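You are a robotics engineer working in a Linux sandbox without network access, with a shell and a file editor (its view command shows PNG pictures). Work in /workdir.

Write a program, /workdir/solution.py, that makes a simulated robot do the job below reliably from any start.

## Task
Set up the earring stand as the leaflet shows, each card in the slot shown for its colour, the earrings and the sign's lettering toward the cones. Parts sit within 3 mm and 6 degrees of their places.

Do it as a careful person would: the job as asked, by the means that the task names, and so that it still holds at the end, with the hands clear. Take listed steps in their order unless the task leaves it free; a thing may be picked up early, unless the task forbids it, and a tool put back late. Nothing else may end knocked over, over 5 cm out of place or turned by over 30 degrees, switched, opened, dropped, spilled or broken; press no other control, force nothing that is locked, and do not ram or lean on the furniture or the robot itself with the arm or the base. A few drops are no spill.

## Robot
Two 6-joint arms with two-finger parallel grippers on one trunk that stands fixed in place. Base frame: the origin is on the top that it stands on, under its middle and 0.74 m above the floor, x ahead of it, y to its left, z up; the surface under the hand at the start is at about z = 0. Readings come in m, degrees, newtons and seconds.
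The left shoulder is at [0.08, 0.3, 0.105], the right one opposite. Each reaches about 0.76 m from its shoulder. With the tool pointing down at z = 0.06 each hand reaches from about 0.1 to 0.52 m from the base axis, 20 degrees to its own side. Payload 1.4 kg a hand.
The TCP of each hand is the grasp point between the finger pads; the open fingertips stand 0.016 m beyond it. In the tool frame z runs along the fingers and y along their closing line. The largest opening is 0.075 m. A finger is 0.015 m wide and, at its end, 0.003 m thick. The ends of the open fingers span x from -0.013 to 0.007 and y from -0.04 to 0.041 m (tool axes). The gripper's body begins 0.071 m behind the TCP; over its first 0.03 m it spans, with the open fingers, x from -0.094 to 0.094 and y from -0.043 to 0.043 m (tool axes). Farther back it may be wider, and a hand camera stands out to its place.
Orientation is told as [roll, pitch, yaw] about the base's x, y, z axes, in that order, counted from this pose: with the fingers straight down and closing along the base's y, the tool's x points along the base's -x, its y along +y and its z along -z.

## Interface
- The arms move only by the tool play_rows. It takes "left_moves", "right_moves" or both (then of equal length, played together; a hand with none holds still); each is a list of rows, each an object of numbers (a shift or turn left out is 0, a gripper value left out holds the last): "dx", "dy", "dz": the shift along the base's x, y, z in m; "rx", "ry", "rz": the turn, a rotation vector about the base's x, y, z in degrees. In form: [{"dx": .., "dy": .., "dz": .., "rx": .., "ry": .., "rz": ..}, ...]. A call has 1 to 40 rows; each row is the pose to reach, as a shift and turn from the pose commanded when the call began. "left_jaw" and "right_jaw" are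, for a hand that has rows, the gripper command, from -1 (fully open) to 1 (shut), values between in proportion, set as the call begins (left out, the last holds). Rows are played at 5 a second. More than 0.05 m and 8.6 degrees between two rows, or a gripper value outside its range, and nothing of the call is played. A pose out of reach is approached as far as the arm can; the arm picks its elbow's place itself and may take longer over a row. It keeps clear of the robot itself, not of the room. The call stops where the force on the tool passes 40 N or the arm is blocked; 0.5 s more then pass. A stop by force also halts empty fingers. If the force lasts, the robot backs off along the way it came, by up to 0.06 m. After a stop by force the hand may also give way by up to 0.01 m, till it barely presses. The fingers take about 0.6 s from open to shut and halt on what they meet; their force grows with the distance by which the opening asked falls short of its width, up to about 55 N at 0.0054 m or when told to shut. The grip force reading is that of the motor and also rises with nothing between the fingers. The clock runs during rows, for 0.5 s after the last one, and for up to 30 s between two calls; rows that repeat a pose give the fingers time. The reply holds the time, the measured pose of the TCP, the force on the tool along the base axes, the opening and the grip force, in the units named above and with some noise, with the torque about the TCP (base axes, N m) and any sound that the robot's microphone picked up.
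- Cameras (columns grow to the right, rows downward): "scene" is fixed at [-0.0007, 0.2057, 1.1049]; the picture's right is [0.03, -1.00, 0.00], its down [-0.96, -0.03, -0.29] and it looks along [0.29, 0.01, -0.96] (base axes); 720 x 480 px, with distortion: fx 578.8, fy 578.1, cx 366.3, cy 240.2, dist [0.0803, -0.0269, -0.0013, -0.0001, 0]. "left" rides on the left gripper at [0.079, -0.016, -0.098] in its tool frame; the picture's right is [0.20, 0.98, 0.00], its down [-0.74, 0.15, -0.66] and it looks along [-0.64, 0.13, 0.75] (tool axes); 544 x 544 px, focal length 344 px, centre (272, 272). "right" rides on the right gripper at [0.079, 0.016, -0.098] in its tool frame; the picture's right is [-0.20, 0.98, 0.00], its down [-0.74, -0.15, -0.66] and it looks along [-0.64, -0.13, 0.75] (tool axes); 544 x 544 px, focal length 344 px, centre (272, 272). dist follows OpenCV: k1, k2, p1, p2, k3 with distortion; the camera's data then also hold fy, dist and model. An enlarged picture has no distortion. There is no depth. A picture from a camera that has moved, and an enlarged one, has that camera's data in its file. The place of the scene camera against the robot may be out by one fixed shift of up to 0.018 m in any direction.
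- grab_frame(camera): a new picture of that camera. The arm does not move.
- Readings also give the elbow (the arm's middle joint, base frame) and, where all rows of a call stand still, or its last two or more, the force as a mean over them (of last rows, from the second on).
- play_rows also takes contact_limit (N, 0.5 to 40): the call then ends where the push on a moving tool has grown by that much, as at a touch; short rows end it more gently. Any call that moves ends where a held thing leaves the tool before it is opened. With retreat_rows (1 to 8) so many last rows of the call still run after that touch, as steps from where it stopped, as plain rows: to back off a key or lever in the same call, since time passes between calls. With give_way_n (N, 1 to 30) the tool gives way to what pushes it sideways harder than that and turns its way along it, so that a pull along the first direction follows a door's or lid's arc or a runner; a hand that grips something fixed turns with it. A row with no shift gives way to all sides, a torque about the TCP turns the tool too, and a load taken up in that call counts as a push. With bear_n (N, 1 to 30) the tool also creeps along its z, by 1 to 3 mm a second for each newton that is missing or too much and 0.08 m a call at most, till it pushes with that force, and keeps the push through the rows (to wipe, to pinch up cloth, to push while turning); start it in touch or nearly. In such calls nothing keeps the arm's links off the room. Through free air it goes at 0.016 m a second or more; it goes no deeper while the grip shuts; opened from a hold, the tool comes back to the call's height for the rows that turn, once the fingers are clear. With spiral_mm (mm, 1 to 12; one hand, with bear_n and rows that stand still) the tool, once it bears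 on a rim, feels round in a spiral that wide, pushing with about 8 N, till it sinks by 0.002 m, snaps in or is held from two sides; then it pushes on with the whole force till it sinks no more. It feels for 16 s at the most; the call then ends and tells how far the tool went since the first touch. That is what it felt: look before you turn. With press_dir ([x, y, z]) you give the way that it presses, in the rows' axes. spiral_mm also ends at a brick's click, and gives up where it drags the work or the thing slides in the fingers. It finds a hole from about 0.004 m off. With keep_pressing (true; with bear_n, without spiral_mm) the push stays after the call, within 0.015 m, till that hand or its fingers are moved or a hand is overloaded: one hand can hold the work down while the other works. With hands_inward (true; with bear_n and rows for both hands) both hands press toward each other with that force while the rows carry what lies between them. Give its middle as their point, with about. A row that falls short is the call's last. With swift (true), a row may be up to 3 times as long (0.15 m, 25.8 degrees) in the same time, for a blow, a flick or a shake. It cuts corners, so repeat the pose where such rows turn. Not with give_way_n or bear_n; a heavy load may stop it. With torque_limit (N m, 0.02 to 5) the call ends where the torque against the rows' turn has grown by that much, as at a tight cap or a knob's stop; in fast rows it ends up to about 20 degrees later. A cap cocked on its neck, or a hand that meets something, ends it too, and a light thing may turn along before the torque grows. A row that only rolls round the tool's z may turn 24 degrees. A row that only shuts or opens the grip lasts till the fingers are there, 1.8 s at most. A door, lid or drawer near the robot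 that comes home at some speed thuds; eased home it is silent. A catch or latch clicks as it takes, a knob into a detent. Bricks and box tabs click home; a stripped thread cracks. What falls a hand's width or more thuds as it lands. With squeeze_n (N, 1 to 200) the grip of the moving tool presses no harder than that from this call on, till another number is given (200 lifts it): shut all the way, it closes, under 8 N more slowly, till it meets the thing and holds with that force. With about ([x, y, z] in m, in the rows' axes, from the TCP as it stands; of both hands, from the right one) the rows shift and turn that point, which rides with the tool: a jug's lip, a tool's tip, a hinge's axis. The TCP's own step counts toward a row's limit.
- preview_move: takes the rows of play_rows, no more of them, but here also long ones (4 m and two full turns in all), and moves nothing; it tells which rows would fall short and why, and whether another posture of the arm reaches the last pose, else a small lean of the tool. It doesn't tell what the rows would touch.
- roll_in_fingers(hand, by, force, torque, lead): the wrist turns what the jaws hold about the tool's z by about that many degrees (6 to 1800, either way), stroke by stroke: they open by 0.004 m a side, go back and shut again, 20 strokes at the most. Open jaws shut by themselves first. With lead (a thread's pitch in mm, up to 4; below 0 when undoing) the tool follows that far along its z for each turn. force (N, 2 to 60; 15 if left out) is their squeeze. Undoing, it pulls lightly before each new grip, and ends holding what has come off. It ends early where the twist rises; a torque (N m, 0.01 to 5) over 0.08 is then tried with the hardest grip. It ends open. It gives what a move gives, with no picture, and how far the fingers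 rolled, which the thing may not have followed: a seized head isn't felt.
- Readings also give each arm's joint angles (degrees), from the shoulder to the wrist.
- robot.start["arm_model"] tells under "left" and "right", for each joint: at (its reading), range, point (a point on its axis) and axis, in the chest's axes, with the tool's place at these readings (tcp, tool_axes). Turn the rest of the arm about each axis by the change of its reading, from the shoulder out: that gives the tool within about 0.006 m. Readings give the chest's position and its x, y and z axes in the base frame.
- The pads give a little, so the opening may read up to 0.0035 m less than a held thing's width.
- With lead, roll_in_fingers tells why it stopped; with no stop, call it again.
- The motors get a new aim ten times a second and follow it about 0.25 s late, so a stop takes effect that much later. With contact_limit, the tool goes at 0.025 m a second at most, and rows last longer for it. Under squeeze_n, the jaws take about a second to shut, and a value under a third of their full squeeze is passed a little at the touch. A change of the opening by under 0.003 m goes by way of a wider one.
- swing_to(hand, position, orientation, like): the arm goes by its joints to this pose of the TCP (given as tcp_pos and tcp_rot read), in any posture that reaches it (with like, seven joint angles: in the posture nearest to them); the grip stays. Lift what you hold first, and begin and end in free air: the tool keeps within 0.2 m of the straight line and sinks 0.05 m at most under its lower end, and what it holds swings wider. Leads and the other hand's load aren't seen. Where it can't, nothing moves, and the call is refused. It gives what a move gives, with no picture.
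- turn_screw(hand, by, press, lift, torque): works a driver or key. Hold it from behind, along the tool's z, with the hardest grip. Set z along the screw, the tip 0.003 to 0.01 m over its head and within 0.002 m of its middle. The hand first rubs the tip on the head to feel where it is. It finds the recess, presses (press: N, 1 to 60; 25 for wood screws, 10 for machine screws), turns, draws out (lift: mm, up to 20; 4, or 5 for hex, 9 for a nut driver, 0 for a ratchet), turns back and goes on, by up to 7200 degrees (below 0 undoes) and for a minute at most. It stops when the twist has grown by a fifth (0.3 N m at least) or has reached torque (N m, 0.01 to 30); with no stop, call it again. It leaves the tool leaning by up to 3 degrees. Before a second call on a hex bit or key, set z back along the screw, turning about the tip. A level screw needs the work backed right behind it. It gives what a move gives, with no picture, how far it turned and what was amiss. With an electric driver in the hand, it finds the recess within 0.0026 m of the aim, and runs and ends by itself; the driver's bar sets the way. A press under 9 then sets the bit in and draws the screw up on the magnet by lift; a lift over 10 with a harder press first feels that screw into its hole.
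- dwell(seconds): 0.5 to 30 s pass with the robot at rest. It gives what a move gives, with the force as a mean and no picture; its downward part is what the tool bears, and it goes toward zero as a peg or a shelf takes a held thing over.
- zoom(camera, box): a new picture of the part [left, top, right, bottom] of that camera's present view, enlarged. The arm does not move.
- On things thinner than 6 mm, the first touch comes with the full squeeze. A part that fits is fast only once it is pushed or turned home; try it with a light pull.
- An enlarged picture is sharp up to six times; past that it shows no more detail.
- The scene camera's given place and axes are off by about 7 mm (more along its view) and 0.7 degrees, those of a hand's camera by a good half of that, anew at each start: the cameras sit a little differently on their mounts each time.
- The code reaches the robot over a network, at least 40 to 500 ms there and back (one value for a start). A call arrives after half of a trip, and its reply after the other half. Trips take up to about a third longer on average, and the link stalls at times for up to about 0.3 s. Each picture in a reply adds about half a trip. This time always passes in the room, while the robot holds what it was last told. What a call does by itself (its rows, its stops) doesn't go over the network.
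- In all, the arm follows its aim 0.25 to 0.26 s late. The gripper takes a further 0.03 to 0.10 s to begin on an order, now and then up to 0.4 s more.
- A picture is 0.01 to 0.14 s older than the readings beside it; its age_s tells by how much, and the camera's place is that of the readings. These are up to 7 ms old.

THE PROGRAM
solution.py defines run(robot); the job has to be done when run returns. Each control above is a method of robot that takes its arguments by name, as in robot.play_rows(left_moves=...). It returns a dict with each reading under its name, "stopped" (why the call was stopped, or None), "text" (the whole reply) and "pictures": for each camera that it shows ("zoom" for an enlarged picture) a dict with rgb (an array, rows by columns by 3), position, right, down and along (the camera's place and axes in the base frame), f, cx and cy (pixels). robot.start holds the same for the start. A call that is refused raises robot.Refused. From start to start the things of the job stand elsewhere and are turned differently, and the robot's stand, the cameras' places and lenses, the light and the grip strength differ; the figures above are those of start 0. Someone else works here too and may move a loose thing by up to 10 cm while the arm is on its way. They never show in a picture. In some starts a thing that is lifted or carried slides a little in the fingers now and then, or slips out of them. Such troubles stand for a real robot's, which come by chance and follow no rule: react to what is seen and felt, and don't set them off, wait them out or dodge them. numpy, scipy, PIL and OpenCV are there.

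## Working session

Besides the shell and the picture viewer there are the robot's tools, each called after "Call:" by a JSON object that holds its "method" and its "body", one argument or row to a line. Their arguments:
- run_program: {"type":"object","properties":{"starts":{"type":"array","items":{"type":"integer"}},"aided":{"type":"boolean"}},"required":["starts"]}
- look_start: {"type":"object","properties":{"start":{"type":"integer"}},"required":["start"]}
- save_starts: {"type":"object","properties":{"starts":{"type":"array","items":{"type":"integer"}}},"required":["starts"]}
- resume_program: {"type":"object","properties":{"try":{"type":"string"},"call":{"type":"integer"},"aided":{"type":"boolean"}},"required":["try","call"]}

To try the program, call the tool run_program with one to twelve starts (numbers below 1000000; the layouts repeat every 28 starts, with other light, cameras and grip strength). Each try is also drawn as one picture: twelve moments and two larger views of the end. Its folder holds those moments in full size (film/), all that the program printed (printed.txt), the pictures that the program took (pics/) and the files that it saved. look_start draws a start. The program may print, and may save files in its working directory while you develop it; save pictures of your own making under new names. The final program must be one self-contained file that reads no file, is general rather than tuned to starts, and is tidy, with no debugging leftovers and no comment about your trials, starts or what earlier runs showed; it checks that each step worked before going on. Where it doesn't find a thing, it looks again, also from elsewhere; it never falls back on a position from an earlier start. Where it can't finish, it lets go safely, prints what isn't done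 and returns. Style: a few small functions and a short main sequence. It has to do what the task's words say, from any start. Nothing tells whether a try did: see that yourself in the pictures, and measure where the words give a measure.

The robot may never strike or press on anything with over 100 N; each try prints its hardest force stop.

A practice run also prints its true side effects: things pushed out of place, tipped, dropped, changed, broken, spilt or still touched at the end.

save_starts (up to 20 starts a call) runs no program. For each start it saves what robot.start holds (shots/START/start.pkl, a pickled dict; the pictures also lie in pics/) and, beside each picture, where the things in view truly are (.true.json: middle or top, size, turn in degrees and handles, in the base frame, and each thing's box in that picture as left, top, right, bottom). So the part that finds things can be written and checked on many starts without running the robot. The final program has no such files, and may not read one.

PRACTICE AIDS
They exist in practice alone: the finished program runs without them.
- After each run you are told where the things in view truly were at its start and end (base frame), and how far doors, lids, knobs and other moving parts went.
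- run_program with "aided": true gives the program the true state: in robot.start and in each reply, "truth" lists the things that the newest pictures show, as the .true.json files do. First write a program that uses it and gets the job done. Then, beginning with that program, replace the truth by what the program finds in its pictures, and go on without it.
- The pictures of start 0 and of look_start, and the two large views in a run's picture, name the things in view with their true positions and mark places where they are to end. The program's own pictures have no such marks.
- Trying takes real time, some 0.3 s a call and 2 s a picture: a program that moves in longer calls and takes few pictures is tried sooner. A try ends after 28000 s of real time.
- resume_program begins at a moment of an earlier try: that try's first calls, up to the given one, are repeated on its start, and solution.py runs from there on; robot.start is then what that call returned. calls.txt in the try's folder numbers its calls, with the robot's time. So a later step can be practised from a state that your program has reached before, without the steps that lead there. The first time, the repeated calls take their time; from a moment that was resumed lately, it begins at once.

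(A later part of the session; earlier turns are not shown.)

```bash
cd /workdir/src; cat p9_job.py; cat p6_bench.py
```

```text
# ---------------------------------------------------------------- handling a part

FINGERTIPS = np.array([[0, 0, 0.016], [-0.02, 0, -0.01]])


def best_opening(bench, arm, q, width):
    """The opening around a part that leaves the fingers most room."""
    openings = np.minimum(width + np.array([0.005, 0.008, 0.012, 0.018, 0.026]), FULL_OPENING)
    gaps = gauge(bench, arm, skip=[arm.load])(np.tile(q, (len(openings), 1)), openings)
    return openings[np.argmax(np.minimum(gaps, (openings - width) / 2) + 0.05 * openings)]


def expect(bench, view, *things):
    """Corrects the belief by a picture, which must not show that one of these things has gone."""
    match = observe(bench, view, *things)
    for thing in things:
        if match.get(thing, 1) < (0.45 if thing.parent else GOOD_MATCH) and not thing.trusted:
            raise Trouble(f"the {thing.name} isn't where it was")


def holds(arm, width):
    """Whether the opening fits a part of that width; a card is too thin for it to tell."""
    return 0.6 * width - 0.0015 < arm.opening < 1.1 * width + 0.003


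def check_load(bench, arm):
    """Learns from a picture how the load lies in the fingers, and makes sure that it is still there."""
    part = arm.load
    match = observe(bench, hand_view(bench, arm), part) if holds(arm, arm.width) else None
    if match is None or match.get(part, 1) < 0.25 and arm.opening < 0.0005:
        lose_load(arm)
        raise Trouble(f"the {part.name} isn't in the hand")
    return match


def take(bench, part, arm, grip):
    """Closes the hand on the part, wherever that is."""
    def goal():
        return part.pose() @ grip.pose

    set_jaws(bench, arm, best_opening(bench, arm, arm.solve(goal()), grip.width))
    lookout = arm.solve(goal() @ shift(y=-0.028 * arm.side, z=-0.055))
    if joint_room(lookout) > 2 and gauge(bench, arm)(lookout[None])[0] > 0.012:
        travel(bench, arm, lookout)
    else:
        travel(bench, arm, arm.solve(goal()), short=0.06)
    expect(bench, hand_view(bench, arm), part)
    travel(bench, arm, arm.solve(goal()))
    if not part.parent:
        expect(bench, hand_view(bench, arm), part)
    if settle(bench, arm, goal(), FINGERTIPS, 0.0012, 3) > 0.005:
        raise Trouble(f"the hand didn't get to the {part.name}")
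    if shallow(part, grip):
        glide(bench, arm, goal() @ shift(z=0.007), touching=True)
    off = change(EYE, inv(arm.pose()) @ goal()) * [1, 0, 1, 0, 1, 0]
    part.trusted, part.slots = False, [part.pose()] * bool(part.parent and part.parent not in bench.arms)
    set_jaws(bench, arm, 0, squeeze_n=40)
    if not holds(arm, grip.width):
        raise Trouble(f"the hand missed the {part.name}")
    part.put(arm, twist(off), (1, 0.4, 1, 0.7, 1.5, 0.7), inv(grip.pose))
    arm.load, arm.width = part, grip.width


def let_go(bench, arm):
    opening = best_opening(bench, arm, arm.q, max(arm.opening, arm.width))
    arm.load = None
    set_jaws(bench, arm, opening)
    step_back(bench, arm)


def pick_up(bench, part, step):
    park(bench, bench.other(step.arm), goal=step.arm.solve(part.pose() @ step.grip.pose))
    take(bench, part, step.arm, step.grip)
    glide(bench, step.arm, shift(z=part.kind.rise + MM) @ step.arm.pose())
    check_load(bench, step.arm)


def display(bench, arm, facing):
    """Holds the load above the table so that the scene camera looks at it from this direction."""
    q, view = random_postures(60000), View(bench.overview, bench.camera, [], [])
    poses = arm.base.pose() @ joint_frames(arm.side, q)[-1] @ inv(arm.pose()) @ arm.load.pose() @ shift(*arm.load.shape.middle)
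    local = inv(view.camera.pose()) @ poses
    costs = 5 * (local[:, :3, :3] @ facing * local[:, :3, 3]).sum(1) / norm(local[:, :3, 3], axis=1)
    costs += norm((q - arm.q) * JOINT_REACH, axis=1) + 3 * poses[:, 2, 3]
    costs += 9 * ~(view.inside(view.project(local[:, :3, 3]), 60) & in_reach(poses[:, :3, 3]))
    k = np.argsort(costs)[:1500]
    k = k[np.argsort(-gauge(bench, arm, load_points(arm))(q[k]).clip(None, 0.03), kind="stable")[:40]]
    for i in k:
        points = apply(poses[i], arm.load.shape.grid - arm.load.shape.middle)
        costs[i] += 6 * sum(behind(view.eye(), *spheres, points).mean() for spheres in (arm.spheres(q[i]), bench.other(arm).spheres()))
    travel(bench, arm, q[k[costs[k].argmin()]])


def turn_right(bench, part):
    """Shows a part that had fallen to the cameras till its marks tell which way round it is."""
    arm, marks = part.parent, part.kind.marks
    view, scores = hand_view(bench, arm), np.zeros(len(marks.flips))
    for _ in range(7):
        observe(bench, view, part)
        scores += [mark_score(view, marks, part.pose() @ flip) for flip in marks.flips]
        flip = marks.flips[np.argmax(scores + 0.02 * rng.random(len(scores)))]
        if scores.max() > max(np.sort(scores)[-2], 0) + 0.12:
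            part.rest, part.fallen = part.rest @ flip, False
            return
        display(bench, arm, flip[:3, :3] @ marks.facing)
        view = scene_view(bench, part.middle(), 0.02 + norm(part.shape.high - part.shape.low) / 2)
    raise Trouble(f"it can't be told which way round the {part.name} is")


def hand_over(bench, part, step):
    giver = part.parent
    park(bench, step.arm, goal=step.meeting)
    travel(bench, giver, step.meeting)
    part.doubt((0.7, 0.1, 0.7, 0.2, 1, 0.2))
    take(bench, part, step.arm, step.grip)
    let_go(bench, giver)


def occupant(bench, seat):
    return next((part for part in bench.parts if part.seat is seat), None)


def seat_pose(bench, part, seat):
    """Where the part belongs, given how its supports truly stand."""
    pose, supports = bench.plinth.pose() @ seat.pose, [occupant(bench, support) for support in seat.supports]
    if not supports or None in supports:
        return pose
    mates = apply(pose, part.kind.mates)
    moves = np.array([apply(thing.pose() @ inv(thing.frame() @ thing.rest), mate[None])[0] - mate for thing, mate in zip(supports, mates)])
    across = mates[1] - mates[0]
    return changed(pose, np.r_[moves.mean(0), np.cross(across, moves[1] - moves[0]) / (across @ across)])


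def tipping(mates, degrees):
    """Raises the second of two mating points about the first."""
    axis = np.cross(mates[-1] - mates[0], [0, 0, 1])
    return changed(shift(*mates[0]), np.r_[0, 0, 0, axis / (norm(axis) + 1e-9) * degrees * RAD]) @ shift(*-mates[0])


def insert(bench, part, seat, turn):
    """Rubs the held part into its seat in small circles; a long tab goes in corner first."""
    arm, kind = part.parent, part.kind
    mates = apply(inv(arm.pose()) @ part.pose(), kind.mates)

    def tool(height, aside=(0, 0), tip=0, inward=0):
        lean = shift(*inward * (corners[-1] - corners[0])) @ tipping(corners, tip)
        return shift(z=height) @ seat_pose(bench, part, seat) @ shift(*aside) @ lean @ turn @ inv(part.pose()) @ arm.pose()

    def heights():
        return off_by(part.pose(), seat_pose(bench, part, seat) @ turn, kind.mates)[:, 2]

    def look():
        unsure = check_load(bench, arm).get(bench.plinth, 0) < 0.8
        expect(bench, scene_view(bench, part.middle(), 0.17), *[bench.plinth] * int(unsure))

    def rub(rim, radius, tip):
        t = np.linspace(0, 1, 24 if radius > 2 else 10 if radius > 1 else 5)
        angles = np.arange(len(t)) + rng.random() * 7
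        circle = np.c_[np.cos(angles), np.sin(angles) * (1 - 0.13 * tip)] * np.interp(t, [0, 0.15, 0.55, 0.8, 1], [0, 1, 1, 0.3, 0])[:, None]
        poses = [tool(max(rim - np.interp(u, [0, 0.15, 0.6, 1], [-1, 2, 6, 8]) * MM, -0.004), radius * MM * aside,
                      tip * np.interp(u, [0.7, 0.9], [1, 0]), tip / 100 * np.interp(u, [0.5, 0.7, 0.9, 1], [1, -1, -1, 0]))
                 for u, aside in zip(t, circle)]
        drive(bench, arm, arm.solve(np.array(poses)), touching=True)
        return heights().mean() < rim - 0.0045

    part.slots.append(seat_pose(bench, part, seat))
    corners = kind.mates[np.argsort(norm(mates, axis=1))]
    if joint_room(arm.solve(tool(kind.rise, tip=kind.tip))) < 3:
        corners = corners[::-1]
    park(bench, bench.other(arm), goal=arm.solve(tool(kind.rise)))
    travel(bench, arm, arm.solve(tool(kind.rise)), short=0.025)
    part.doubt((0.7, 0.1, 0.7, 0.2, 1, 0.2))
    look()
    travel(bench, arm, arm.solve(tool(kind.rise, tip=kind.tip, inward=kind.tip / 100)))
    rim = kind.depth
    for attempt in range(8):
        if attempt % 2 == 0:
            look()
        settle(bench, arm, tool(rim + 0.004, tip=kind.tip, inward=kind.tip / 100), mates, 0.001, 2)
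        sinking = rub(rim, kind.rub[attempt % len(kind.rub)], kind.tip)
        while sinking and heights().max() > 0.001:
            sinking = rub(heights().mean(), 1, 0)
        part.doubt((0.7, 0.1, 0.7, 0.2, 1, 0.2))
        if heights().max() < 0.0025:
            check_load(bench, arm)
            if heights().max() < 0.004:
                return
        rim = kind.depth if kind.tip else min(kind.depth, heights().max() + 0.002)
        glide(bench, arm, shift(z=rim + 0.004 - heights().mean()) @ arm.pose(), touching=True)
    raise Trouble(f"the {part.name} didn't go in")


def confirm_seat(bench, part, view):
    """Makes sure that the part sits in its seat: by this view, or else by up to three views from close by."""
    unlike = []
    for count in range(4):
        match = observe(bench, close_view(bench, part, unlike) if count else view, part).get(part, 0)
        off = off_by(part.pose(), seat_pose(bench, part, part.seat), part.kind.mates)
        if match > 0.75 - 0.04 * count and norm(off, axis=1).max() < 0.003:
            return
        if count < 3:
            part.put(bench.plinth, part.seat.pose, part.kind.play)
    part.seat = None
    raise Trouble(f"the {part.name} doesn't sit in its place")


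def set_down(bench, part, seat, turn):
    arm = part.parent
    insert(bench, part, seat, turn)
    part.put(bench.plinth, seat.pose, part.kind.play)
    part.seat, bench.plinth.trusted = seat, False
    let_go(bench, arm)
    confirm_seat(bench, part, hand_view(bench, arm))


# ---------------------------------------------------------------- the job

def relocate(bench, thing):
    """Makes sure of a thing's place. If it has gone, tries the slots that it was near, and then looks all around."""
    fallen = thing.kind and (thing.parent or not thing.found())
    if thing.found():
        thing.last = thing.middle()
        thing.trusted = inspect(bench, thing) and (fallen or norm(thing.middle() - thing.last) < 0.005)
        if thing.trusted:
            return
        thing.slots += [thing.pose()] * bool(fallen)
    for pose in thing.slots:
        if norm(thing.put(bench.table, pose, (2, 2, 2, 4, 2, 2)).middle() - thing.last) < 0.06 and inspect(bench, thing):
            return
    thing.pivot = None
    if fallen:
        thing.rests, thing.fallen = thing.kind.falls, bool(thing.kind.marks)
    search(bench, [thing], thing.last, 0.1, 0.17 + 0.4 * norm(thing.shape.high - thing.shape.low))


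def recover(bench, part):
    """Brings the hands and the belief back into a known state after trouble."""
    for arm in bench.arms:
        if arm.load and arm.load.parent is arm:
            with suppress(Trouble):
                check_load(bench, arm)
        if not arm.load or arm.load.parent is not arm:
            let_go(bench, arm)
    for arm in sorted(bench.arms, key=lambda arm: bool(arm.load)):
        park(bench, arm)
    for base in (bench.plinth, bench.card_board, bench.part_board):
        if base in (bench.plinth, part.parent) and observe(bench, scene_view(bench, base.middle(), 0.25), base).get(base, 0) < 0.75:
            relocate(bench, base)
    if len(part.failures) == 3 and not any(arm.load for arm in bench.arms):
        calibrate(bench)
    if part.parent not in bench.arms:
        relocate(bench, part)


def choose(bench, options):
    """The part that is in a hand, or else one that is easy to mount, with its open seats and its route."""
    held = [option for option in options if option[0].parent in bench.arms]
    plans = []
    for part, seats in held or sorted(options, key=lambda option: len(option[0].failures)):
        plans.append((part, seats, *(plan_route(bench, part, seats) if part.found() else (None, None, np.inf))))
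        if plans[-1][-1] < (5 if len(options) < 3 else 25):
            break
    return min(plans, key=lambda plan: plan[-1])[:-1]


def mount(bench, part, seats, route, ending):
    """Takes the part along its route and into a seat, or to a spare place where it can be gripped better."""
    step = route[0] if route else None
    try:
        if route and part.parent not in bench.arms:
            pick_up(bench, part, step)
        if part.fallen and part.parent in bench.arms:
            return turn_right(bench, part)
        if not route:
            raise Trouble(f"no way to its place was found for the {part.name}")
        for step in route[1:]:
            hand_over(bench, part, step)
        set_down(bench, part, *ending)
    except FAULTS as trouble:
        print("Trying again:", trouble)
        part.failures += [(step.arm, step.grip.pose)] if step else []
        return recover(bench, part)
    if not any(part.seat is seat for seat in seats):
        lay(part, part.pose(), FLAT.spread).seat = None


def leaflet_steps(bench):
    """The steps that the leaflet shows, each as its parts with the seats that they may take."""
    sides = [Seat(shift(x * MM, 0.0225, 0.022)) for x in SIDE_X]
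    pegs = [Seat(shift(x * MM, -0.066, 0.022)) for x in PEG_X]
    lower, upper = Seat(shift(0, -0.0155, 0.047), sides), Seat(shift(0, 0.0325, 0.097), sides)
    rows = (upper, ("yellow", "blue", "orange", "black")), (lower, ("red", "white", "green", "pink"))
    return [[(side, sides) for side in bench.sides],
            *[[(rail, [seat]) for rail in bench.rails] for seat in (lower, upper)],
            *[[(bench.cards[colour], [Seat(rail.pose @ shift(x * MM, 0, 0.014), [rail, rail])]) for colour, x in zip(colours, CARD_X)]
              for rail, colours in rows],
            [(bench.sign, [Seat(shift(0, 0.0705, 0.1795), sides)])],
            [(cone, pegs) for cone in bench.cones]]


def open_options(bench, step):
    options = [(part, [seat for seat in seats if not occupant(bench, seat)]) for part, seats in step if not part.seat]
    return [option for option in options if option[1]]


def carry_out(bench, step):
    patience = len(step) + 16
    while open_options(bench, step):
        if patience <= 0:
            raise Trouble("a step couldn't be finished")
        try:
            patience -= 1
            mount(bench, *choose(bench, open_options(bench, step)))
        except FAULTS as trouble:
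            print("Trying again:", trouble)
            patience -= 8 * isinstance(trouble, NotFound)


def review(bench):
    """Looks over the finished stand. Tells whether every part still sits in its place."""
    view = plain_view(bench, bench.plinth, 0.24)
    match = observe(bench, view)
    for part in [part for part in bench.parts if match.get(part, 1) < 0.5]:
        try:
            confirm_seat(bench, part, view)
        except Trouble as trouble:
            print("Checking again:", trouble)
            if not part.seat:
                relocate(bench, part)
    return all(part.seat for part in bench.parts)


def put_aside(bench, arm):
    """Lowers the load onto a free place and lets it go."""
    q, load = random_postures(60000), load_points(arm)
    points = apply(arm.base.pose() @ joint_frames(arm.side, q)[-1], load[::len(load) // 20 + 1])
    k = np.argsort(points[..., 2].mean(1) + 9 * ((points[..., 2].min(1) < 0.02) | ~in_reach(points).all(1)))[:2000]
    clearance = gauge(bench, arm, load)
    travel(bench, arm, q[k[np.argmax(clearance(q[k]) > 0.015)]])
    for _ in range(3):
        glide(bench, arm, shift(z=0.002 - clearance(arm.q[None])[0]) @ arm.pose(), touching=True)
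    lay(arm.load, arm.load.pose(), FLAT.spread)
    let_go(bench, arm)


def clear_hands(bench):
    for arm in bench.arms:
        with suppress(*FAULTS):
            if arm.load:
                put_aside(bench, arm)
            park(bench, arm)


def run(robot):
    bench = Bench(robot)
    steps = leaflet_steps(bench)
    try:
        survey(bench)
        for _ in range(3):
            for step in steps:
                carry_out(bench, step)
            if review(bench):
                break
    except FAULTS as trouble:
        print("Giving up:", trouble)
    clear_hands(bench)
    missing = [part.name for part in bench.parts if not part.seat]
    print("Not done: " + ", ".join(missing) if missing else "The stand is set up.")

# ---------------------------------------------------------------- the bench

Marks = namedtuple("Marks", "facing on off flips")


class Kind:
    """What all parts of a sort have in common: their grips, how they go into a seat, and how they may lie after a fall."""

    def __init__(self, shape, holds, mates, depth, turns, play, falls, marks=None, rub=(1.5, 4, 1.5, 6), tip=0, stands=False):
        self.filling, self.grips, self.falls, self.marks = shape.filling(0.014), grips(shape, *holds), falls, marks
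        self.mates, self.depth, self.rise = np.array(mates) * MM, depth * MM, (depth + 5) * MM
        self.turns, self.play, self.rub, self.tip, self.stands = turns, np.array(play), rub, tip, stands


def flips(height, *turns):
    return [shift(z=height * MM) @ turn @ shift(z=-height * MM) for turn in (EYE, *turns)]


def lying(tilt, *ways):
    return [Guess(shift(z=height * MM) @ turn, (4, 4, 3, tilt, tilt, 5)) for height, turn in ways]


FIXTURES = Shape((None, [lathe([(60, 0), (60, 60), (32, 110)])] + [box((15, 105), span(y, 204), (0, 14)) for y in (-300, 300)]))
FLAT = Guess(EYE, (8, 8, 0.05, 0.02, 0.02, 3))
RAIL_RESTS = [Guess(EYE, (5, 5, 3, 1.5, 1.5, 2))]
CONE_RESTS = [Guess(EYE, (4, 4, 2, 0.3, 0.3, 0)), Guess(shift(z=0.016) @ rot("x", 104), (4, 4, 2, 3, 3, 8))]
ALONG_X, ALONG_Y, ALONG_Z = rot("z", 90), EYE, rot("x", 90)
HALF_TURNS, LENGTHWISE = [rot(axis, 180) for axis in "xyz"], range(-100, 101, 20)


def side_kind():
    points = [(0, 48, h) for h in (152, 130, 108)] + [(0, 52, 85), (0, 52, 55), (0, 52, 25), (0, 30, 78), (0, 10, 70),
                                                      (0, -6, 78), (0, -6, 52), (0, -38, 24), (0, -54, 26), (0, 0, -6)]
    holds = [(ALONG_X, 6, 0, points, 0), (ALONG_Y, 25.7, 25, [(0, 48.2, h) for h in (102, 125, 150)], 15.5),
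             (ALONG_Z, 40, 30, [(0, -56, 20)], 15.5)]
    return Kind(SIDE, holds, [(0, -47.5, -15), (0, 42.5, -15)], 15, [(EYE, 0)], (0.4, 0.7, 0.3, 0.3, 1, 0.4),
                lying(4, (3, rot("y", 90)), (3, rot("y", -90))), rub=(4, 6, 8), tip=5)


def rail_kind():
    holds = [(ALONG_Y, 22, 0, box(LENGTHWISE, [0], (21, 5)), 0), (ALONG_Z, 26, 2, box(LENGTHWISE, (-8, 8), [13]), 0),
             *[(rot("x", skew), 27, 15, box(LENGTHWISE, [-skew / 7], [25]), 3) for skew in (-20, 20)]]
    slots = np.add.outer(CARD_X, (-15, 0, 15)).ravel()
    marks = Marks((0, 0, 1), box(slots, [0], [26]), box(slots, (-7, 7), [26]), flips(13, *rot("x", [90, 180, 270])))
    return Kind(RAIL, holds, box(SIDE_X, [0], [0]), 15, [(EYE, 0), (rot("z", 180), 0)], (0.8, 0.6, 0.5, 1, 0.2, 0.3),
                lying(3, (0, EYE), (11, rot("x", 90)), (26, rot("x", 180))), marks, stands=True)


def card_kind():
    holds = [(ALONG_Y, 1.5, 0, np.vstack([box((-16, 0, 16), [0], (62, 2)), box((-22, 22), [0], (57, 9))]), 0),
             *[(ALONG_X, 48, cost, box([0], [0], (20, 40, 56)), back) for back, cost in ((0, 4), (11, 4), (17.5, 25))],
             *[(ALONG_Z, 64, cost, [(0, 0, 32)], back) for back, cost in ((11, 5), (17.5, 27))]]
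    marks = Marks((0, -1, 0), box((-12.2, -7.8, 7.8, 12.2), [-4.5], (24, 25.5, 27)), box((-20, 0, 20), [-1], range(20, 45, 4)), flips(32, *HALF_TURNS))
    return Kind(CARDS["red"], holds, box((-24, 24), [0], [0]), 12, [(EYE, 0), (rot("x", 4), 1), (rot("x", -4), 1)],
                (1, 0.7, 0.5, 4, 0.4, 1), lying(8, (0.8, rot("x", -90)), (8, rot("x", 90))), marks)


def sign_kind():
    holds = [(ALONG_Y, 4, 0, box(range(-120, 121, 20), [0], (40, 8)), 0),
             *[(ALONG_Z, 48, cost, box(LENGTHWISE, [0], [24]), back) for back, cost in ((0, 4), (11, 4), (16.3, 25))]]
    marks = Marks((0, -1, 0), *[box(range(-80, 81, 4), [-2], heights) for heights in ((35, 37), (11, 13))], flips(24, *HALF_TURNS))
    return Kind(SIGN, holds, box(SIDE_X, [0], [0]), 20, [(EYE, 0)], (0.8, 0.5, 0.5, 2, 0.2, 0.3), lying(4, (2, rot("x", -90))), marks)


def cone_kind():
    holds = [(rot("z", angle), width, cost, [(0, 0, h)], back) for angle in range(0, 180, 10)
             for h, back, width, cost in ((11, 6, 28, 0), (11, 10, 28, 0.5), (9, 12.5, 28, 2), (17, 12.5, 28, 2), (28, 12, 23, 4))]
    return Kind(CONE, holds, [(0, 0, 0)], 14, [(rot("z", angle), 0) for angle in range(0, 360, 20)],
                (1, 1, 0.3, 0.5, 0.5, 0), CONE_RESTS, stands=True)


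class Bench:
    """The robot and the things before it."""

    def __init__(self, robot):
        self.robot, self.belief, self.things = robot, Belief(), []
        self.arms = [Arm(self.belief, name, robot.start) for name in ("left", "right")]
        for arm in self.arms:
            q = random_postures(120000)
            tools = joint_frames(arm.side, q)[-1]
            near = (abs(tools[:, :3, 3] - [0.3, 0, 0.27]) < [0.15, 0.16, 0.15]).all(1)
            arm.offers = q[near], tools[near]
        self.overview = robot.start["pictures"]["scene"]
        self.camera = Thing(self.belief, "scene").put(None, camera_pose(self.overview), (9, 9, 13, 0.7, 0.7, 0.7))
        self.fence = Thing(self.belief, "fence").put(None, EYE, np.zeros(6))
        self.table = self.add("table", TABLE).put(None, EYE, np.zeros(6))
        self.add("fixtures", FIXTURES).put(None, EYE, np.zeros(6))
        self.plinth = self.add("plinth", PLINTH, [FLAT])
        self.card_board, self.part_board, self.leaflet = [
            self.add(name, shape, [FLAT], headings=(-130, -50))
            for name, shape in (("card board", CARD_BOARD), ("part board", PART_BOARD), ("leaflet", LEAFLET))]
        self.sides = [self.add("side", SIDE, [], kind) for kind in [side_kind()] * 2]
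        self.rails = [self.add("rail", RAIL, RAIL_RESTS, kind) for kind in [rail_kind()] * 2]
        self.cones = [self.add("cone", CONE, CONE_RESTS, kind) for kind in [cone_kind()] * 2]
        self.sign, kind = self.add("sign", SIGN, [], sign_kind()), card_kind()
        self.cards = {colour: self.add(colour + " card", shape, [], kind) for colour, shape in CARDS.items()}
        self.parts = [thing for thing in self.things if thing.kind]
        self.stock_racks()

    def add(self, name, shape, rests=(), kind=None, headings=(-360, 360)):
        thing = Thing(self.belief, name, shape)
        thing.rests, thing.kind, thing.headings = rests, kind, headings
        thing.seat, thing.slots, thing.failures, thing.trusted, thing.fallen = None, [], [], False, False
        self.things.append(thing)
        return thing

    def stock_racks(self):
        """Expects the parts in the slots of the boards' racks."""
        for side, x in zip(self.sides, (-0.075, 0.069)):
            side.put(self.part_board, shift(x, 0.109, 0.027) @ rot("z", 90), (0.5, 2.5, 0.4, 0.3, 1.5, 0.5))
        self.sign.put(self.part_board, shift(0, 0.039, 0.009), (1.5, 0.7, 0.3, 2, 0.2, 0.5))
        for card, place in zip(self.cards.values(), box(CARD_X, (-5, 75), [12]) * MM):
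            card.put(self.card_board, shift(*place), (1, 1, 0.3, 4, 0.3, 1))

    def placed(self):
        return [thing for thing in self.things if thing.found()]

    def other(self, arm):
        return self.arms[arm is self.arms[0]]
```

```bash
cd /workdir/src; cat p8_find.py; cat p7_act.py
```

```text
# ---------------------------------------------------------------- looking for things

UP = np.array([0, 0, 1.0])


def hand_view(bench, arm):
    picture = bench.robot.grab_frame(camera=arm.name)["pictures"][arm.name]
    return View(picture, arm.camera, bench.things + arm.fingers, bench.arms)


def scene_view(bench, point, radius):
    """An enlarged picture of the scene camera around a point."""
    whole = View(bench.overview, bench.camera, [], [])
    point = apply(inv(bench.camera.pose()), np.array([point]))[0]
    half = whole.size / 2 * np.clip(2 * radius * whole.f / point[2] / whole.size[1], 1 / 6, 1)
    middle = np.clip(whole.project(point), half, whole.size - half)
    picture = bench.robot.zoom(camera="scene", box=[int(v) for v in (*(middle - half), *(middle + half))])["pictures"]["zoom"]
    return View(picture, bench.camera, bench.things + [finger for arm in bench.arms for finger in arm.fingers], bench.arms)


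def wider_doubts(bench, thing):
    """How far a thing may have slid: in the fingers, in its seat or rack, or on the table."""
    if thing.parent in bench.arms:
        return (6, 0.5, 6, 1, 8, 1), (3, 1, 3, 10, 5, 10), (20, 0.5, 20, 1, 20, 1)
    if thing.parent:
        return [thing.kind.play] + [(3, 3, 6, 4, 4, 2)] * bool(thing.seat or thing.failures)
    return [(8, 8, 0.1, 0.1, 0.1, 6)]


def observe(bench, view, *wanted):
    """Corrects the belief by a picture. Tells for each thing that should show how well it matched."""
    belief, known = bench.belief, [thing for thing in bench.placed() if thing.eyes and thing is not bench.leaflet]
    match = align(view, known) if known else {}
    for thing in filter(Thing.found, wanted):
        if thing not in known or match.get(thing, 1) < GOOD_MATCH:
            match.update(align(view, [thing]))
        for spread in wider_doubts(bench, thing):
            if match.get(thing, 1) < 0.85:
                before = belief.saved()
                thing.doubt(spread)
                quality = align(view, [thing]).get(thing, 0)
                if quality > max(0.72, match[thing] + 0.15):
                    match[thing] = quality
                else:
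                    belief.x, belief.cov = before
    for thing, quality in match.items():
        thing.eyes += [view.eye()] * int(quality > GOOD_MATCH)
    return match


def vantage(bench, arm, points, distance, toward, unlike):
    """A free posture from which the hand's camera has a good view of these points, from a new side; and its cost."""
    q = random_postures(60000)
    cameras = arm.base.pose() @ joint_frames(arm.side, q)[-1] @ arm.camera.pivot
    target, eyes = np.mean(points, 0), cameras[:, :3, 3]
    local = np.einsum("nji,nj->ni", cameras[:, :3, :3], target - eyes)
    slopes, sight = local[:, :2] / np.maximum(local[:, 2:], 1e-3), (eyes - target) / norm(local, axis=1, keepdims=True)
    costs = 4 * norm(slopes - [0, -0.3], axis=1) + 5 * abs(np.log(np.maximum(local[:, 2], 1e-3) / distance))
    costs += 1.5 * norm((q - arm.q) * JOINT_REACH, axis=1) - 4 * sight @ toward + np.clip(q[:, 2] - 135, 0, None) / 10
    for eye in unlike:
        costs += np.clip(3 - norm(eyes - eye, axis=1) / 0.05, 0, None)
    k = np.argsort(costs)[:600]
    k = k[gauge(bench, arm, load_points(arm))(q[k]) >= 0.03][:25]
    for i in k:
        costs[i] += 6 * hidden(bench, eyes[i], points).mean()
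    return (q[k[costs[k].argmin()]], costs[k].min()) if len(k) else (None, np.inf)


def hidden(bench, eye, points):
    """Which of the points have something well before them, seen from the eye."""
    depth = np.full(len(points), np.inf)
    for thing in bench.placed():
        back = inv(thing.pose())
        depth = np.minimum(depth, thing.shape.cast((back @ np.r_[eye, 1])[:3], (points - eye) @ back[:3, :3].T)[0])
    return (1 - depth) * norm(points - eye, axis=1) > 0.03


def look_at(bench, points, distance, toward=UP, unlike=(), arms=None):
    """A view of these points by the camera of the free hand that is placed best for it."""
    options = [(*vantage(bench, arm, points, distance, toward, unlike), arm) for arm in arms or bench.arms if not arm.load]
    q, _, arm = min(options, key=lambda option: option[1], default=(None,) * 3)
    if q is None:
        raise NoWay("no place to look from was found")
    travel(bench, arm, q)
    return hand_view(bench, arm)


def close_view(bench, thing, unlike):
    """A view of a thing's broad face from close by; the place that it is taken from is added to unlike."""
    sizes = thing.shape.high - thing.shape.low
    face = thing.pose()[:3, sizes.argmin()] * (np.ptp(np.sort(sizes)[:2]) > 0.02)
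    face *= np.sign(face @ (-bench.plinth.pose()[:3, 1] if thing.seat else [-1, 0, 1]))
    view = look_at(bench, apply(thing.pose(), thing.shape.grid[::4]), 0.17 + 0.45 * sizes.max(), 0.7 * UP + 0.6 * face, unlike)
    unlike.append(view.eye())
    return view


def inspect(bench, thing):
    """Looks at a thing from up to three sides. Tells whether it is where it is thought to be."""
    unlike, misses = [], 0
    for _ in range(3):
        match = observe(bench, close_view(bench, thing, unlike), thing).get(thing)
        if match and match > 0.7:
            return True
        misses += match is not None and 1 + (match < 0.4)
        if misses >= 2:
            break
    return False


def looks(bench, middle, spread, radius):
    """Views by the scene camera and by the hands' cameras, always of the likely places that have been seen least."""
    spots = box(np.linspace(0.04, 0.62, 16), np.linspace(-0.48, 0.66, 30), [0.025])
    needs = np.outer([1, 0.3], np.exp(-(((spots[:, :2] - middle[:2]) / spread) ** 2).sum(1) / 2) + 0.02)
    near, unlike = cdist(spots, spots) < radius, []
    while True:
        by_hand, k = np.unravel_index(np.argmax(needs ** 2 @ near), needs.shape)
        odds = needs[by_hand] * near[k]
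        area = rng.choice(spots, 100, p=odds / odds.sum())
        needs[by_hand, near[k]] *= 0.6
        try:
            for arm in bench.arms[:2 - 2 * by_hand]:
                park(bench, arm, area)
            view = look_at(bench, area, 0.2 + radius / 2, unlike=unlike) if by_hand else scene_view(bench, area.mean(0), radius)
        except Trouble as trouble:
            print("Looking elsewhere:", trouble)
            view = scene_view(bench, area.mean(0), radius)
        unlike.append(view.eye())
        shows = view.inside(view.project(apply(inv(view.camera.pose()), spots)), 30) & ~view.blocked(spots, 0.01) & near[k]
        needs[:, shows] *= np.where(np.arange(2) == by_hand, 0.3, 0.7)[:, None]
        yield view


def search(bench, things, middle, spread, radius):
    """Looks for things till each has been spotted in one picture and then seen plainly from close by."""
    wide, spotted, unlike, near_misses = looks(bench, middle, spread, radius), [], [], np.full((1, 3), np.inf)
    for _ in range(16 + 10 * len(things)):
        if not spotted:
            view = next(wide)
            observe(bench, view)
            spotted = spot(view, [thing for thing in things if not thing.found()])
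        else:
            thing = spotted.pop(0)
            view = close_view(bench, thing, unlike)
            match = observe(bench, view, *dict.fromkeys((thing, bench.leaflet))).get(thing, 0)
            earlier = np.sum(norm(near_misses - thing.middle(), axis=1) < 0.015)
            if match < max(0.84 - 0.06 * earlier, 0.7) or overlaps(view, thing, thing.pose()):
                near_misses = np.vstack([near_misses] + [thing.middle()] * int(match > GOOD_MATCH))
                guess, thing.pivot = Guess(thing.pose(), thing.rests[0].spread), None
                spotted += spot(view, [thing], [guess])
        if not spotted and all(thing.found() for thing in things):
            return
    for thing in spotted:
        thing.pivot = None
    raise NotFound("not found: " + ", ".join(thing.name for thing in things if not thing.found()))


def fence_off(bench, unseen):
    """Keeps the arms off the walls and the next table, and above the height of whatever hasn't been seen yet."""
    if bench.card_board.found():
        x, y = bench.card_board.pose()[:2, 3] / MM
        blocks = [((x + 395, 999), ALL, ALL), (ALL, (y + 880, 999), ALL), (ALL, (-999, y - 330), (0, 80))]
    else:
        blocks = [((660, 999), ALL, ALL), (ALL, (520, 999), ALL)]
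    blocks += [((near, 999), ALL, (-99, height)) for near, height in ((-999, 0), (130, 70), (380, 250)) if height <= unseen]
    bench.fence.shape = Shape((None, [box(*block) for block in blocks] + [lathe([(30, 0), (30, 1000)])]))


def wake(bench, arm):
    """Learns from the fingers how the camera sits on the hand, and draws the arm up and back."""
    backdrop = Thing(bench.belief, "backdrop", Shape((GREY, [box(ALL, ALL, (300, 310))]))).put(arm, EYE, np.zeros(6))
    align(View(bench.robot.start["pictures"][arm.name], arm.camera, arm.fingers + [backdrop], []), arm.fingers)
    for goal in (arm.q + [0, -25, 20, -2, 0, 0], np.array([0, -25, 85, 70, 0, 0])):
        path = straight(arm.q, goal)
        follow(bench, arm, path, np.full(len(path), 0.03))


def loosen(bench):
    """Doubts anew what has been learnt of the arms, the cameras and the things on the table."""
    bench.belief.cov += 0.4 * bench.first_doubts
    for thing in bench.placed():
        if thing.rests and not thing.parent:
            thing.doubt((6, 6, 0, 0, 0, 1.5))


def calibrate(bench):
    """Learns the errors of arms and cameras by looking at the plinth and the boards, and starts anew if the views disagree."""
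    for attempt in range(3):
        matches = []
        if attempt:
            loosen(bench)
        for arm, board in zip(bench.arms, (bench.part_board, bench.card_board)):
            unlike = []
            park(bench, bench.other(arm))
            for thing in (board, bench.plinth, bench.plinth, board):
                view = look_at(bench, apply(thing.pose(), box(span(0, 0.16), span(0, 0.16), [0.02])), 0.28, unlike=unlike, arms=[arm])
                matches.append(observe(bench, view).get(thing, 1))
                unlike.append(view.eye())
        match = observe(bench, plain_view(bench, bench.plinth, 0.35))
        matches += [match.get(thing, 1) for thing in (bench.plinth, bench.card_board, bench.part_board)]
        if sorted(matches)[1] > 0.7:
            return


def colour_costs(view, cards):
    """How badly each card's colour, in any light, fits what shows at each card's place."""
    gains, costs = np.linspace(-1.2, 1, 23), np.zeros((len(cards), len(cards)))
    lights = np.outer(np.exp(gains), (1, 0.95, 0.86))
    lit = np.log(np.minimum(np.array([card.shape.colour for card in cards])[:, None] * lights, 255) + 15)
    for place, card in enumerate(cards):
        points = apply(card.pose(), box(np.linspace(-20, 20, 9), [0], np.linspace(16, 60, 9)) * MM)
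        local = apply(inv(view.camera.pose()), points)
        pixels, slant = view.project(local), (view.eye() - card.middle()) @ card.pose()[:3, 1] / local[0, 2]
        k = view.inside(pixels) & ~view.blocked(points) & (abs(view.render(view.scene(), pixels)[0] - local[:, 2]) < 0.004)
        if k.sum() > 20 and abs(slant) > 0.3:
            seen = np.log(np.median(sample(view.image, pixels[k]), axis=0) + 15)
            costs[:, place] = (((lit - seen) ** 2).sum(2) / 0.09 ** 2 + ((gains + 0.2) / 0.5) ** 2).min(1)
    return costs.clip(0, 20)


def assign(costs):
    """The cheapest place for each row, and by how much the next best assignment is dearer."""
    rows, places = linear_sum_assignment(costs)
    barred = [costs + 1e6 * np.outer(rows == row, rows == place) for row, place in zip(rows, places)]
    return places, min(each[linear_sum_assignment(each)].sum() for each in barred) - costs[rows, places].sum()


def sort_cards(bench):
    """Tells by their colours which card stands where in the racks; in glare, their backs tell more than their fronts."""
    board, cards, costs, unlike = bench.card_board, list(bench.cards.values()), np.zeros((8, 8)), []
    for count, side in enumerate((-1, 0, 1, -1, 1, 0, 1, -1)):
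        toward = 0.7 * (UP + side * board.pose()[:3, 1])
        view = look_at(bench, np.array([card.middle() for card in cards]), 0.27, toward, unlike) if side else scene_view(bench, board.middle(), 0.13)
        unlike.append(view.eye())
        if observe(bench, view, board).get(board, 0) > GOOD_MATCH:
            costs += colour_costs(view, cards)
        places, margin = assign(costs)
        if count and margin > 15 - 2 * count:
            for card, pivot in zip(cards, [cards[place].pivot for place in places]):
                card.pivot = pivot
            return observe(bench, view, *cards)
    raise Trouble("the cards' colours couldn't be told apart")


def find_leaflet(bench):
    """Looks for the leaflet, first of all behind the boards."""
    x, y, _ = (bench.card_board.middle() + bench.part_board.middle()) / 2 + [0.18, 0, 0]
    if not inspect(bench, lay(bench.leaflet, shift(x, y) @ rot("z", -90), (15, 25, *FLAT.spread[2:]))):
        bench.leaflet.pivot = None
        search(bench, [bench.leaflet], (x, y), 0.15, 0.3)


def plain_view(bench, thing, radius):
    """A view of a thing by the scene camera, with the arms out of the way."""
    for arm in bench.arms:
        park(bench, arm, apply(thing.pose(), thing.shape.grid))
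    return scene_view(bench, thing.middle(), radius)


def survey(bench):
    """Finds everything on the table."""
    for arm in bench.arms:
        wake(bench, arm)
    bench.first_doubts = bench.belief.cov.copy()
    fence_off(bench, 250)
    search(bench, [bench.plinth, bench.part_board, bench.card_board], (0.33, 0.1), (0.15, 0.4), 0.45)
    find_leaflet(bench)
    fence_off(bench, 70)
    face_right(plain_view(bench, bench.plinth, 0.2), bench.plinth)
    calibrate(bench)
    sort_cards(bench)
    view = close_view(bench, bench.sides[0], [])
    observe(bench, view, *bench.sides, bench.sign)
    for side in bench.sides:
        face_right(view, side)
    search(bench, bench.rails, bench.part_board.middle(), 0.25, 0.3)
    search(bench, bench.cones, bench.card_board.middle(), 0.25, 0.2)
    fence_off(bench, 0)


# ---------------------------------------------------------------- moving

def lose_load(arm):
    part = arm.load
    arm.load, part.last, part.pivot, part.parent = None, part.middle(), None, None


def play(bench, arm, poses, **options):
    """Sends the tool through these poses, given as the motors would read them."""
    while poses:
        rows = change(arm.aim, np.array(poses[:40])) / [1, 1, 1, RAD, RAD, RAD]
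        rows = rows[np.logical_and.accumulate(norm(rows[:, 3:], axis=1) < 150)]
        moves = [dict(zip(("dx", "dy", "dz", "rx", "ry", "rz"), map(float, row))) for row in rows]
        try:
            reply = bench.robot.play_rows(**{arm.name + "_moves": moves}, **options)
        except bench.robot.Refused as refusal:
            raise Trouble(f"a move was refused: {refusal}")
        for each in bench.arms:
            each.read(reply)
        arm.aim, poses = poses[len(rows) - 1], poses[len(rows):]
        short = "out of reach" in reply["text"]
        if short or reply["stopped"]:
            arm.aim = arm.reading
            arm.barred += [arm.q] * short
            if arm.load and arm.load.parent is arm and "left the tool" in (reply["stopped"] or ""):
                lose_load(arm)
            raise Trouble(f"the {arm.name} arm was stopped: {reply['stopped'] or 'out of reach'}")


def drive(bench, arm, postures, touching=False):
    """Goes through postures, leading each joint by as much as its friction has been found to hold it back."""
    lean, commands = np.zeros(6), []
    if joint_room(postures).min() < -1.5:
        raise Trouble("the goal is out of reach")
    for before, posture in zip([arm.q, *postures], postures):
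        lean = np.clip(lean + (posture - before) / 0.12, -1, 1)
        commands.append(posture + arm.bias + arm.friction * lean)
    poses = list(joint_frames(arm.side, np.array(commands))[-1])
    play(bench, arm, line(arm.aim, poses[0], 0.04) + poses[1:])
    if not touching and arm.q[2] < 140:
        short = np.clip(postures[-1] - arm.q, -0.7, 0.7)
        arm.bias += 0.3 * short
        arm.friction = np.clip(arm.friction + 0.1 * short * lean, 0.05, 0.8)


def set_jaws(bench, arm, opening, **options):
    play(bench, arm, [arm.aim], **{arm.name + "_jaw": float(np.clip(1 - 2 * opening / FULL_OPENING, -1, 1))}, **options)


def follow(bench, arm, path, gaps):
    """Goes along a path of postures, slowly at its ends and where it is narrow."""
    lengths = norm(np.diff(path, axis=0) * JOINT_REACH, axis=1) + 1e-6
    run = np.cumsum(lengths)
    stride = np.clip(np.r_[0.008, gaps[1:-1], 0.008], 0.006, 0.04)[1:]
    stride = (stride + 0.35 * abs(run[:, None] - run)).min(1).clip(None, 0.01 + 0.5 * run)
    tools = joint_frames(arm.side, path)[-1]
    steps = change(tools[:-1], tools[1:])
    effort = np.maximum.reduce([lengths / stride, norm(steps[:, :3], axis=1) / 0.04, norm(steps[:, 3:], axis=1) / (7 * RAD)])
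    clock = np.r_[0, np.cumsum(effort)]
    ticks = np.linspace(0, clock[-1], int(clock[-1]) + 2)[1:]
    drive(bench, arm, np.transpose([np.interp(ticks, clock, joint) for joint in path.T]))


def line(A, B, stride):
    step = change(A, B)
    count = int(max(norm(step[:3]) / stride, norm(step[3:]) / min(5 * stride, 8 * RAD))) + 1
    return [changed(A, step * (i + 1) / count) for i in range(count)]


def travel(bench, arm, goal, short=0.0):
    """Goes to a posture by a free way, or stops that much short of it."""
    if joint_room(goal) < 0:
        raise NoWay("the goal is out of reach")
    path, gaps = find_path(bench, arm, goal)
    k = norm((path - goal) * JOINT_REACH, axis=1) >= short
    count = np.flatnonzero(k)[-1] + 1 if k.any() else 0
    if count > 1:
        follow(bench, arm, path[:count], gaps[:count])


def glide(bench, arm, T, touching=False):
    """Moves the tool slowly and straight to pose T."""
    drive(bench, arm, arm.solve(np.array(line(arm.pose(), T, 0.006))), touching)


def off_by(A, B, points):
    return apply(A, points) - apply(B, points)


def settle(bench, arm, T, points, within, tries=4):
    """Corrects until these points of the tool are within so much of where pose T has them."""
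    for _ in range(tries):
        error = norm(off_by(arm.pose(), T, points) * [1, 1, 0.4], axis=1).max()
        if error < within:
            break
        glide(bench, arm, T)
    return norm(off_by(arm.pose(), T, points), axis=1).max()


def step_back(bench, arm):
    """Takes the hand a little way from what it is near."""
    clearance = gauge(bench, arm, load_points(arm))
    path = exits(clearance, arm, arm.q)[0].path
    if len(path) > 1:
        follow(bench, arm, path, clearance(path))


def park(bench, arm, points=None, goal=None):
    """Folds the arm up: so that the scene camera sees these points, or else far from the stand and the other arm's goal."""
    q = np.array([[arm.side * heading, *fold, 0, 0] for heading in range(-60, 91, 15)
                  for fold in ((-70, 150, 20), (-25, 85, 70), (0, 60, 70))], float)
    middles, radii = arm.spheres(q)
    costs = abs(q[:, 0]) / 2000 + (q[:, 1] + 70) / 450 - 0.15 * (norm(q - arm.q, axis=1) < 10)
    costs -= 20 * gauge(bench, arm, load_points(arm), bench.arms[:2 * (points is None)])(q)
    if points is None:
        other = bench.other(arm)
        others, widths = other.spheres(np.array([other.q, other.q if goal is None else goal]))
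        gaps = np.array([(cdist(each[2:], others.reshape(-1, 3)) - radii[2:, None] - np.tile(widths, 2)).min() for each in middles])
        costs += 50 * (0.06 - gaps).clip(0, None) + (q[:, 0] * arm.side < -30)
        costs -= norm(middles[:, LINKS, :2] - bench.plinth.pose()[:2, 3], axis=1).clip(0, 0.5)
    else:
        costs += [2 * behind(bench.camera.pose()[:3, 3], each, radii + 0.01, points).mean() for each in middles]
    for posture in q[np.argsort(costs)[:3]]:
        try:
            return travel(bench, arm, posture) if norm(posture - arm.q) > 10 else None
        except NoWay:
            continue
```

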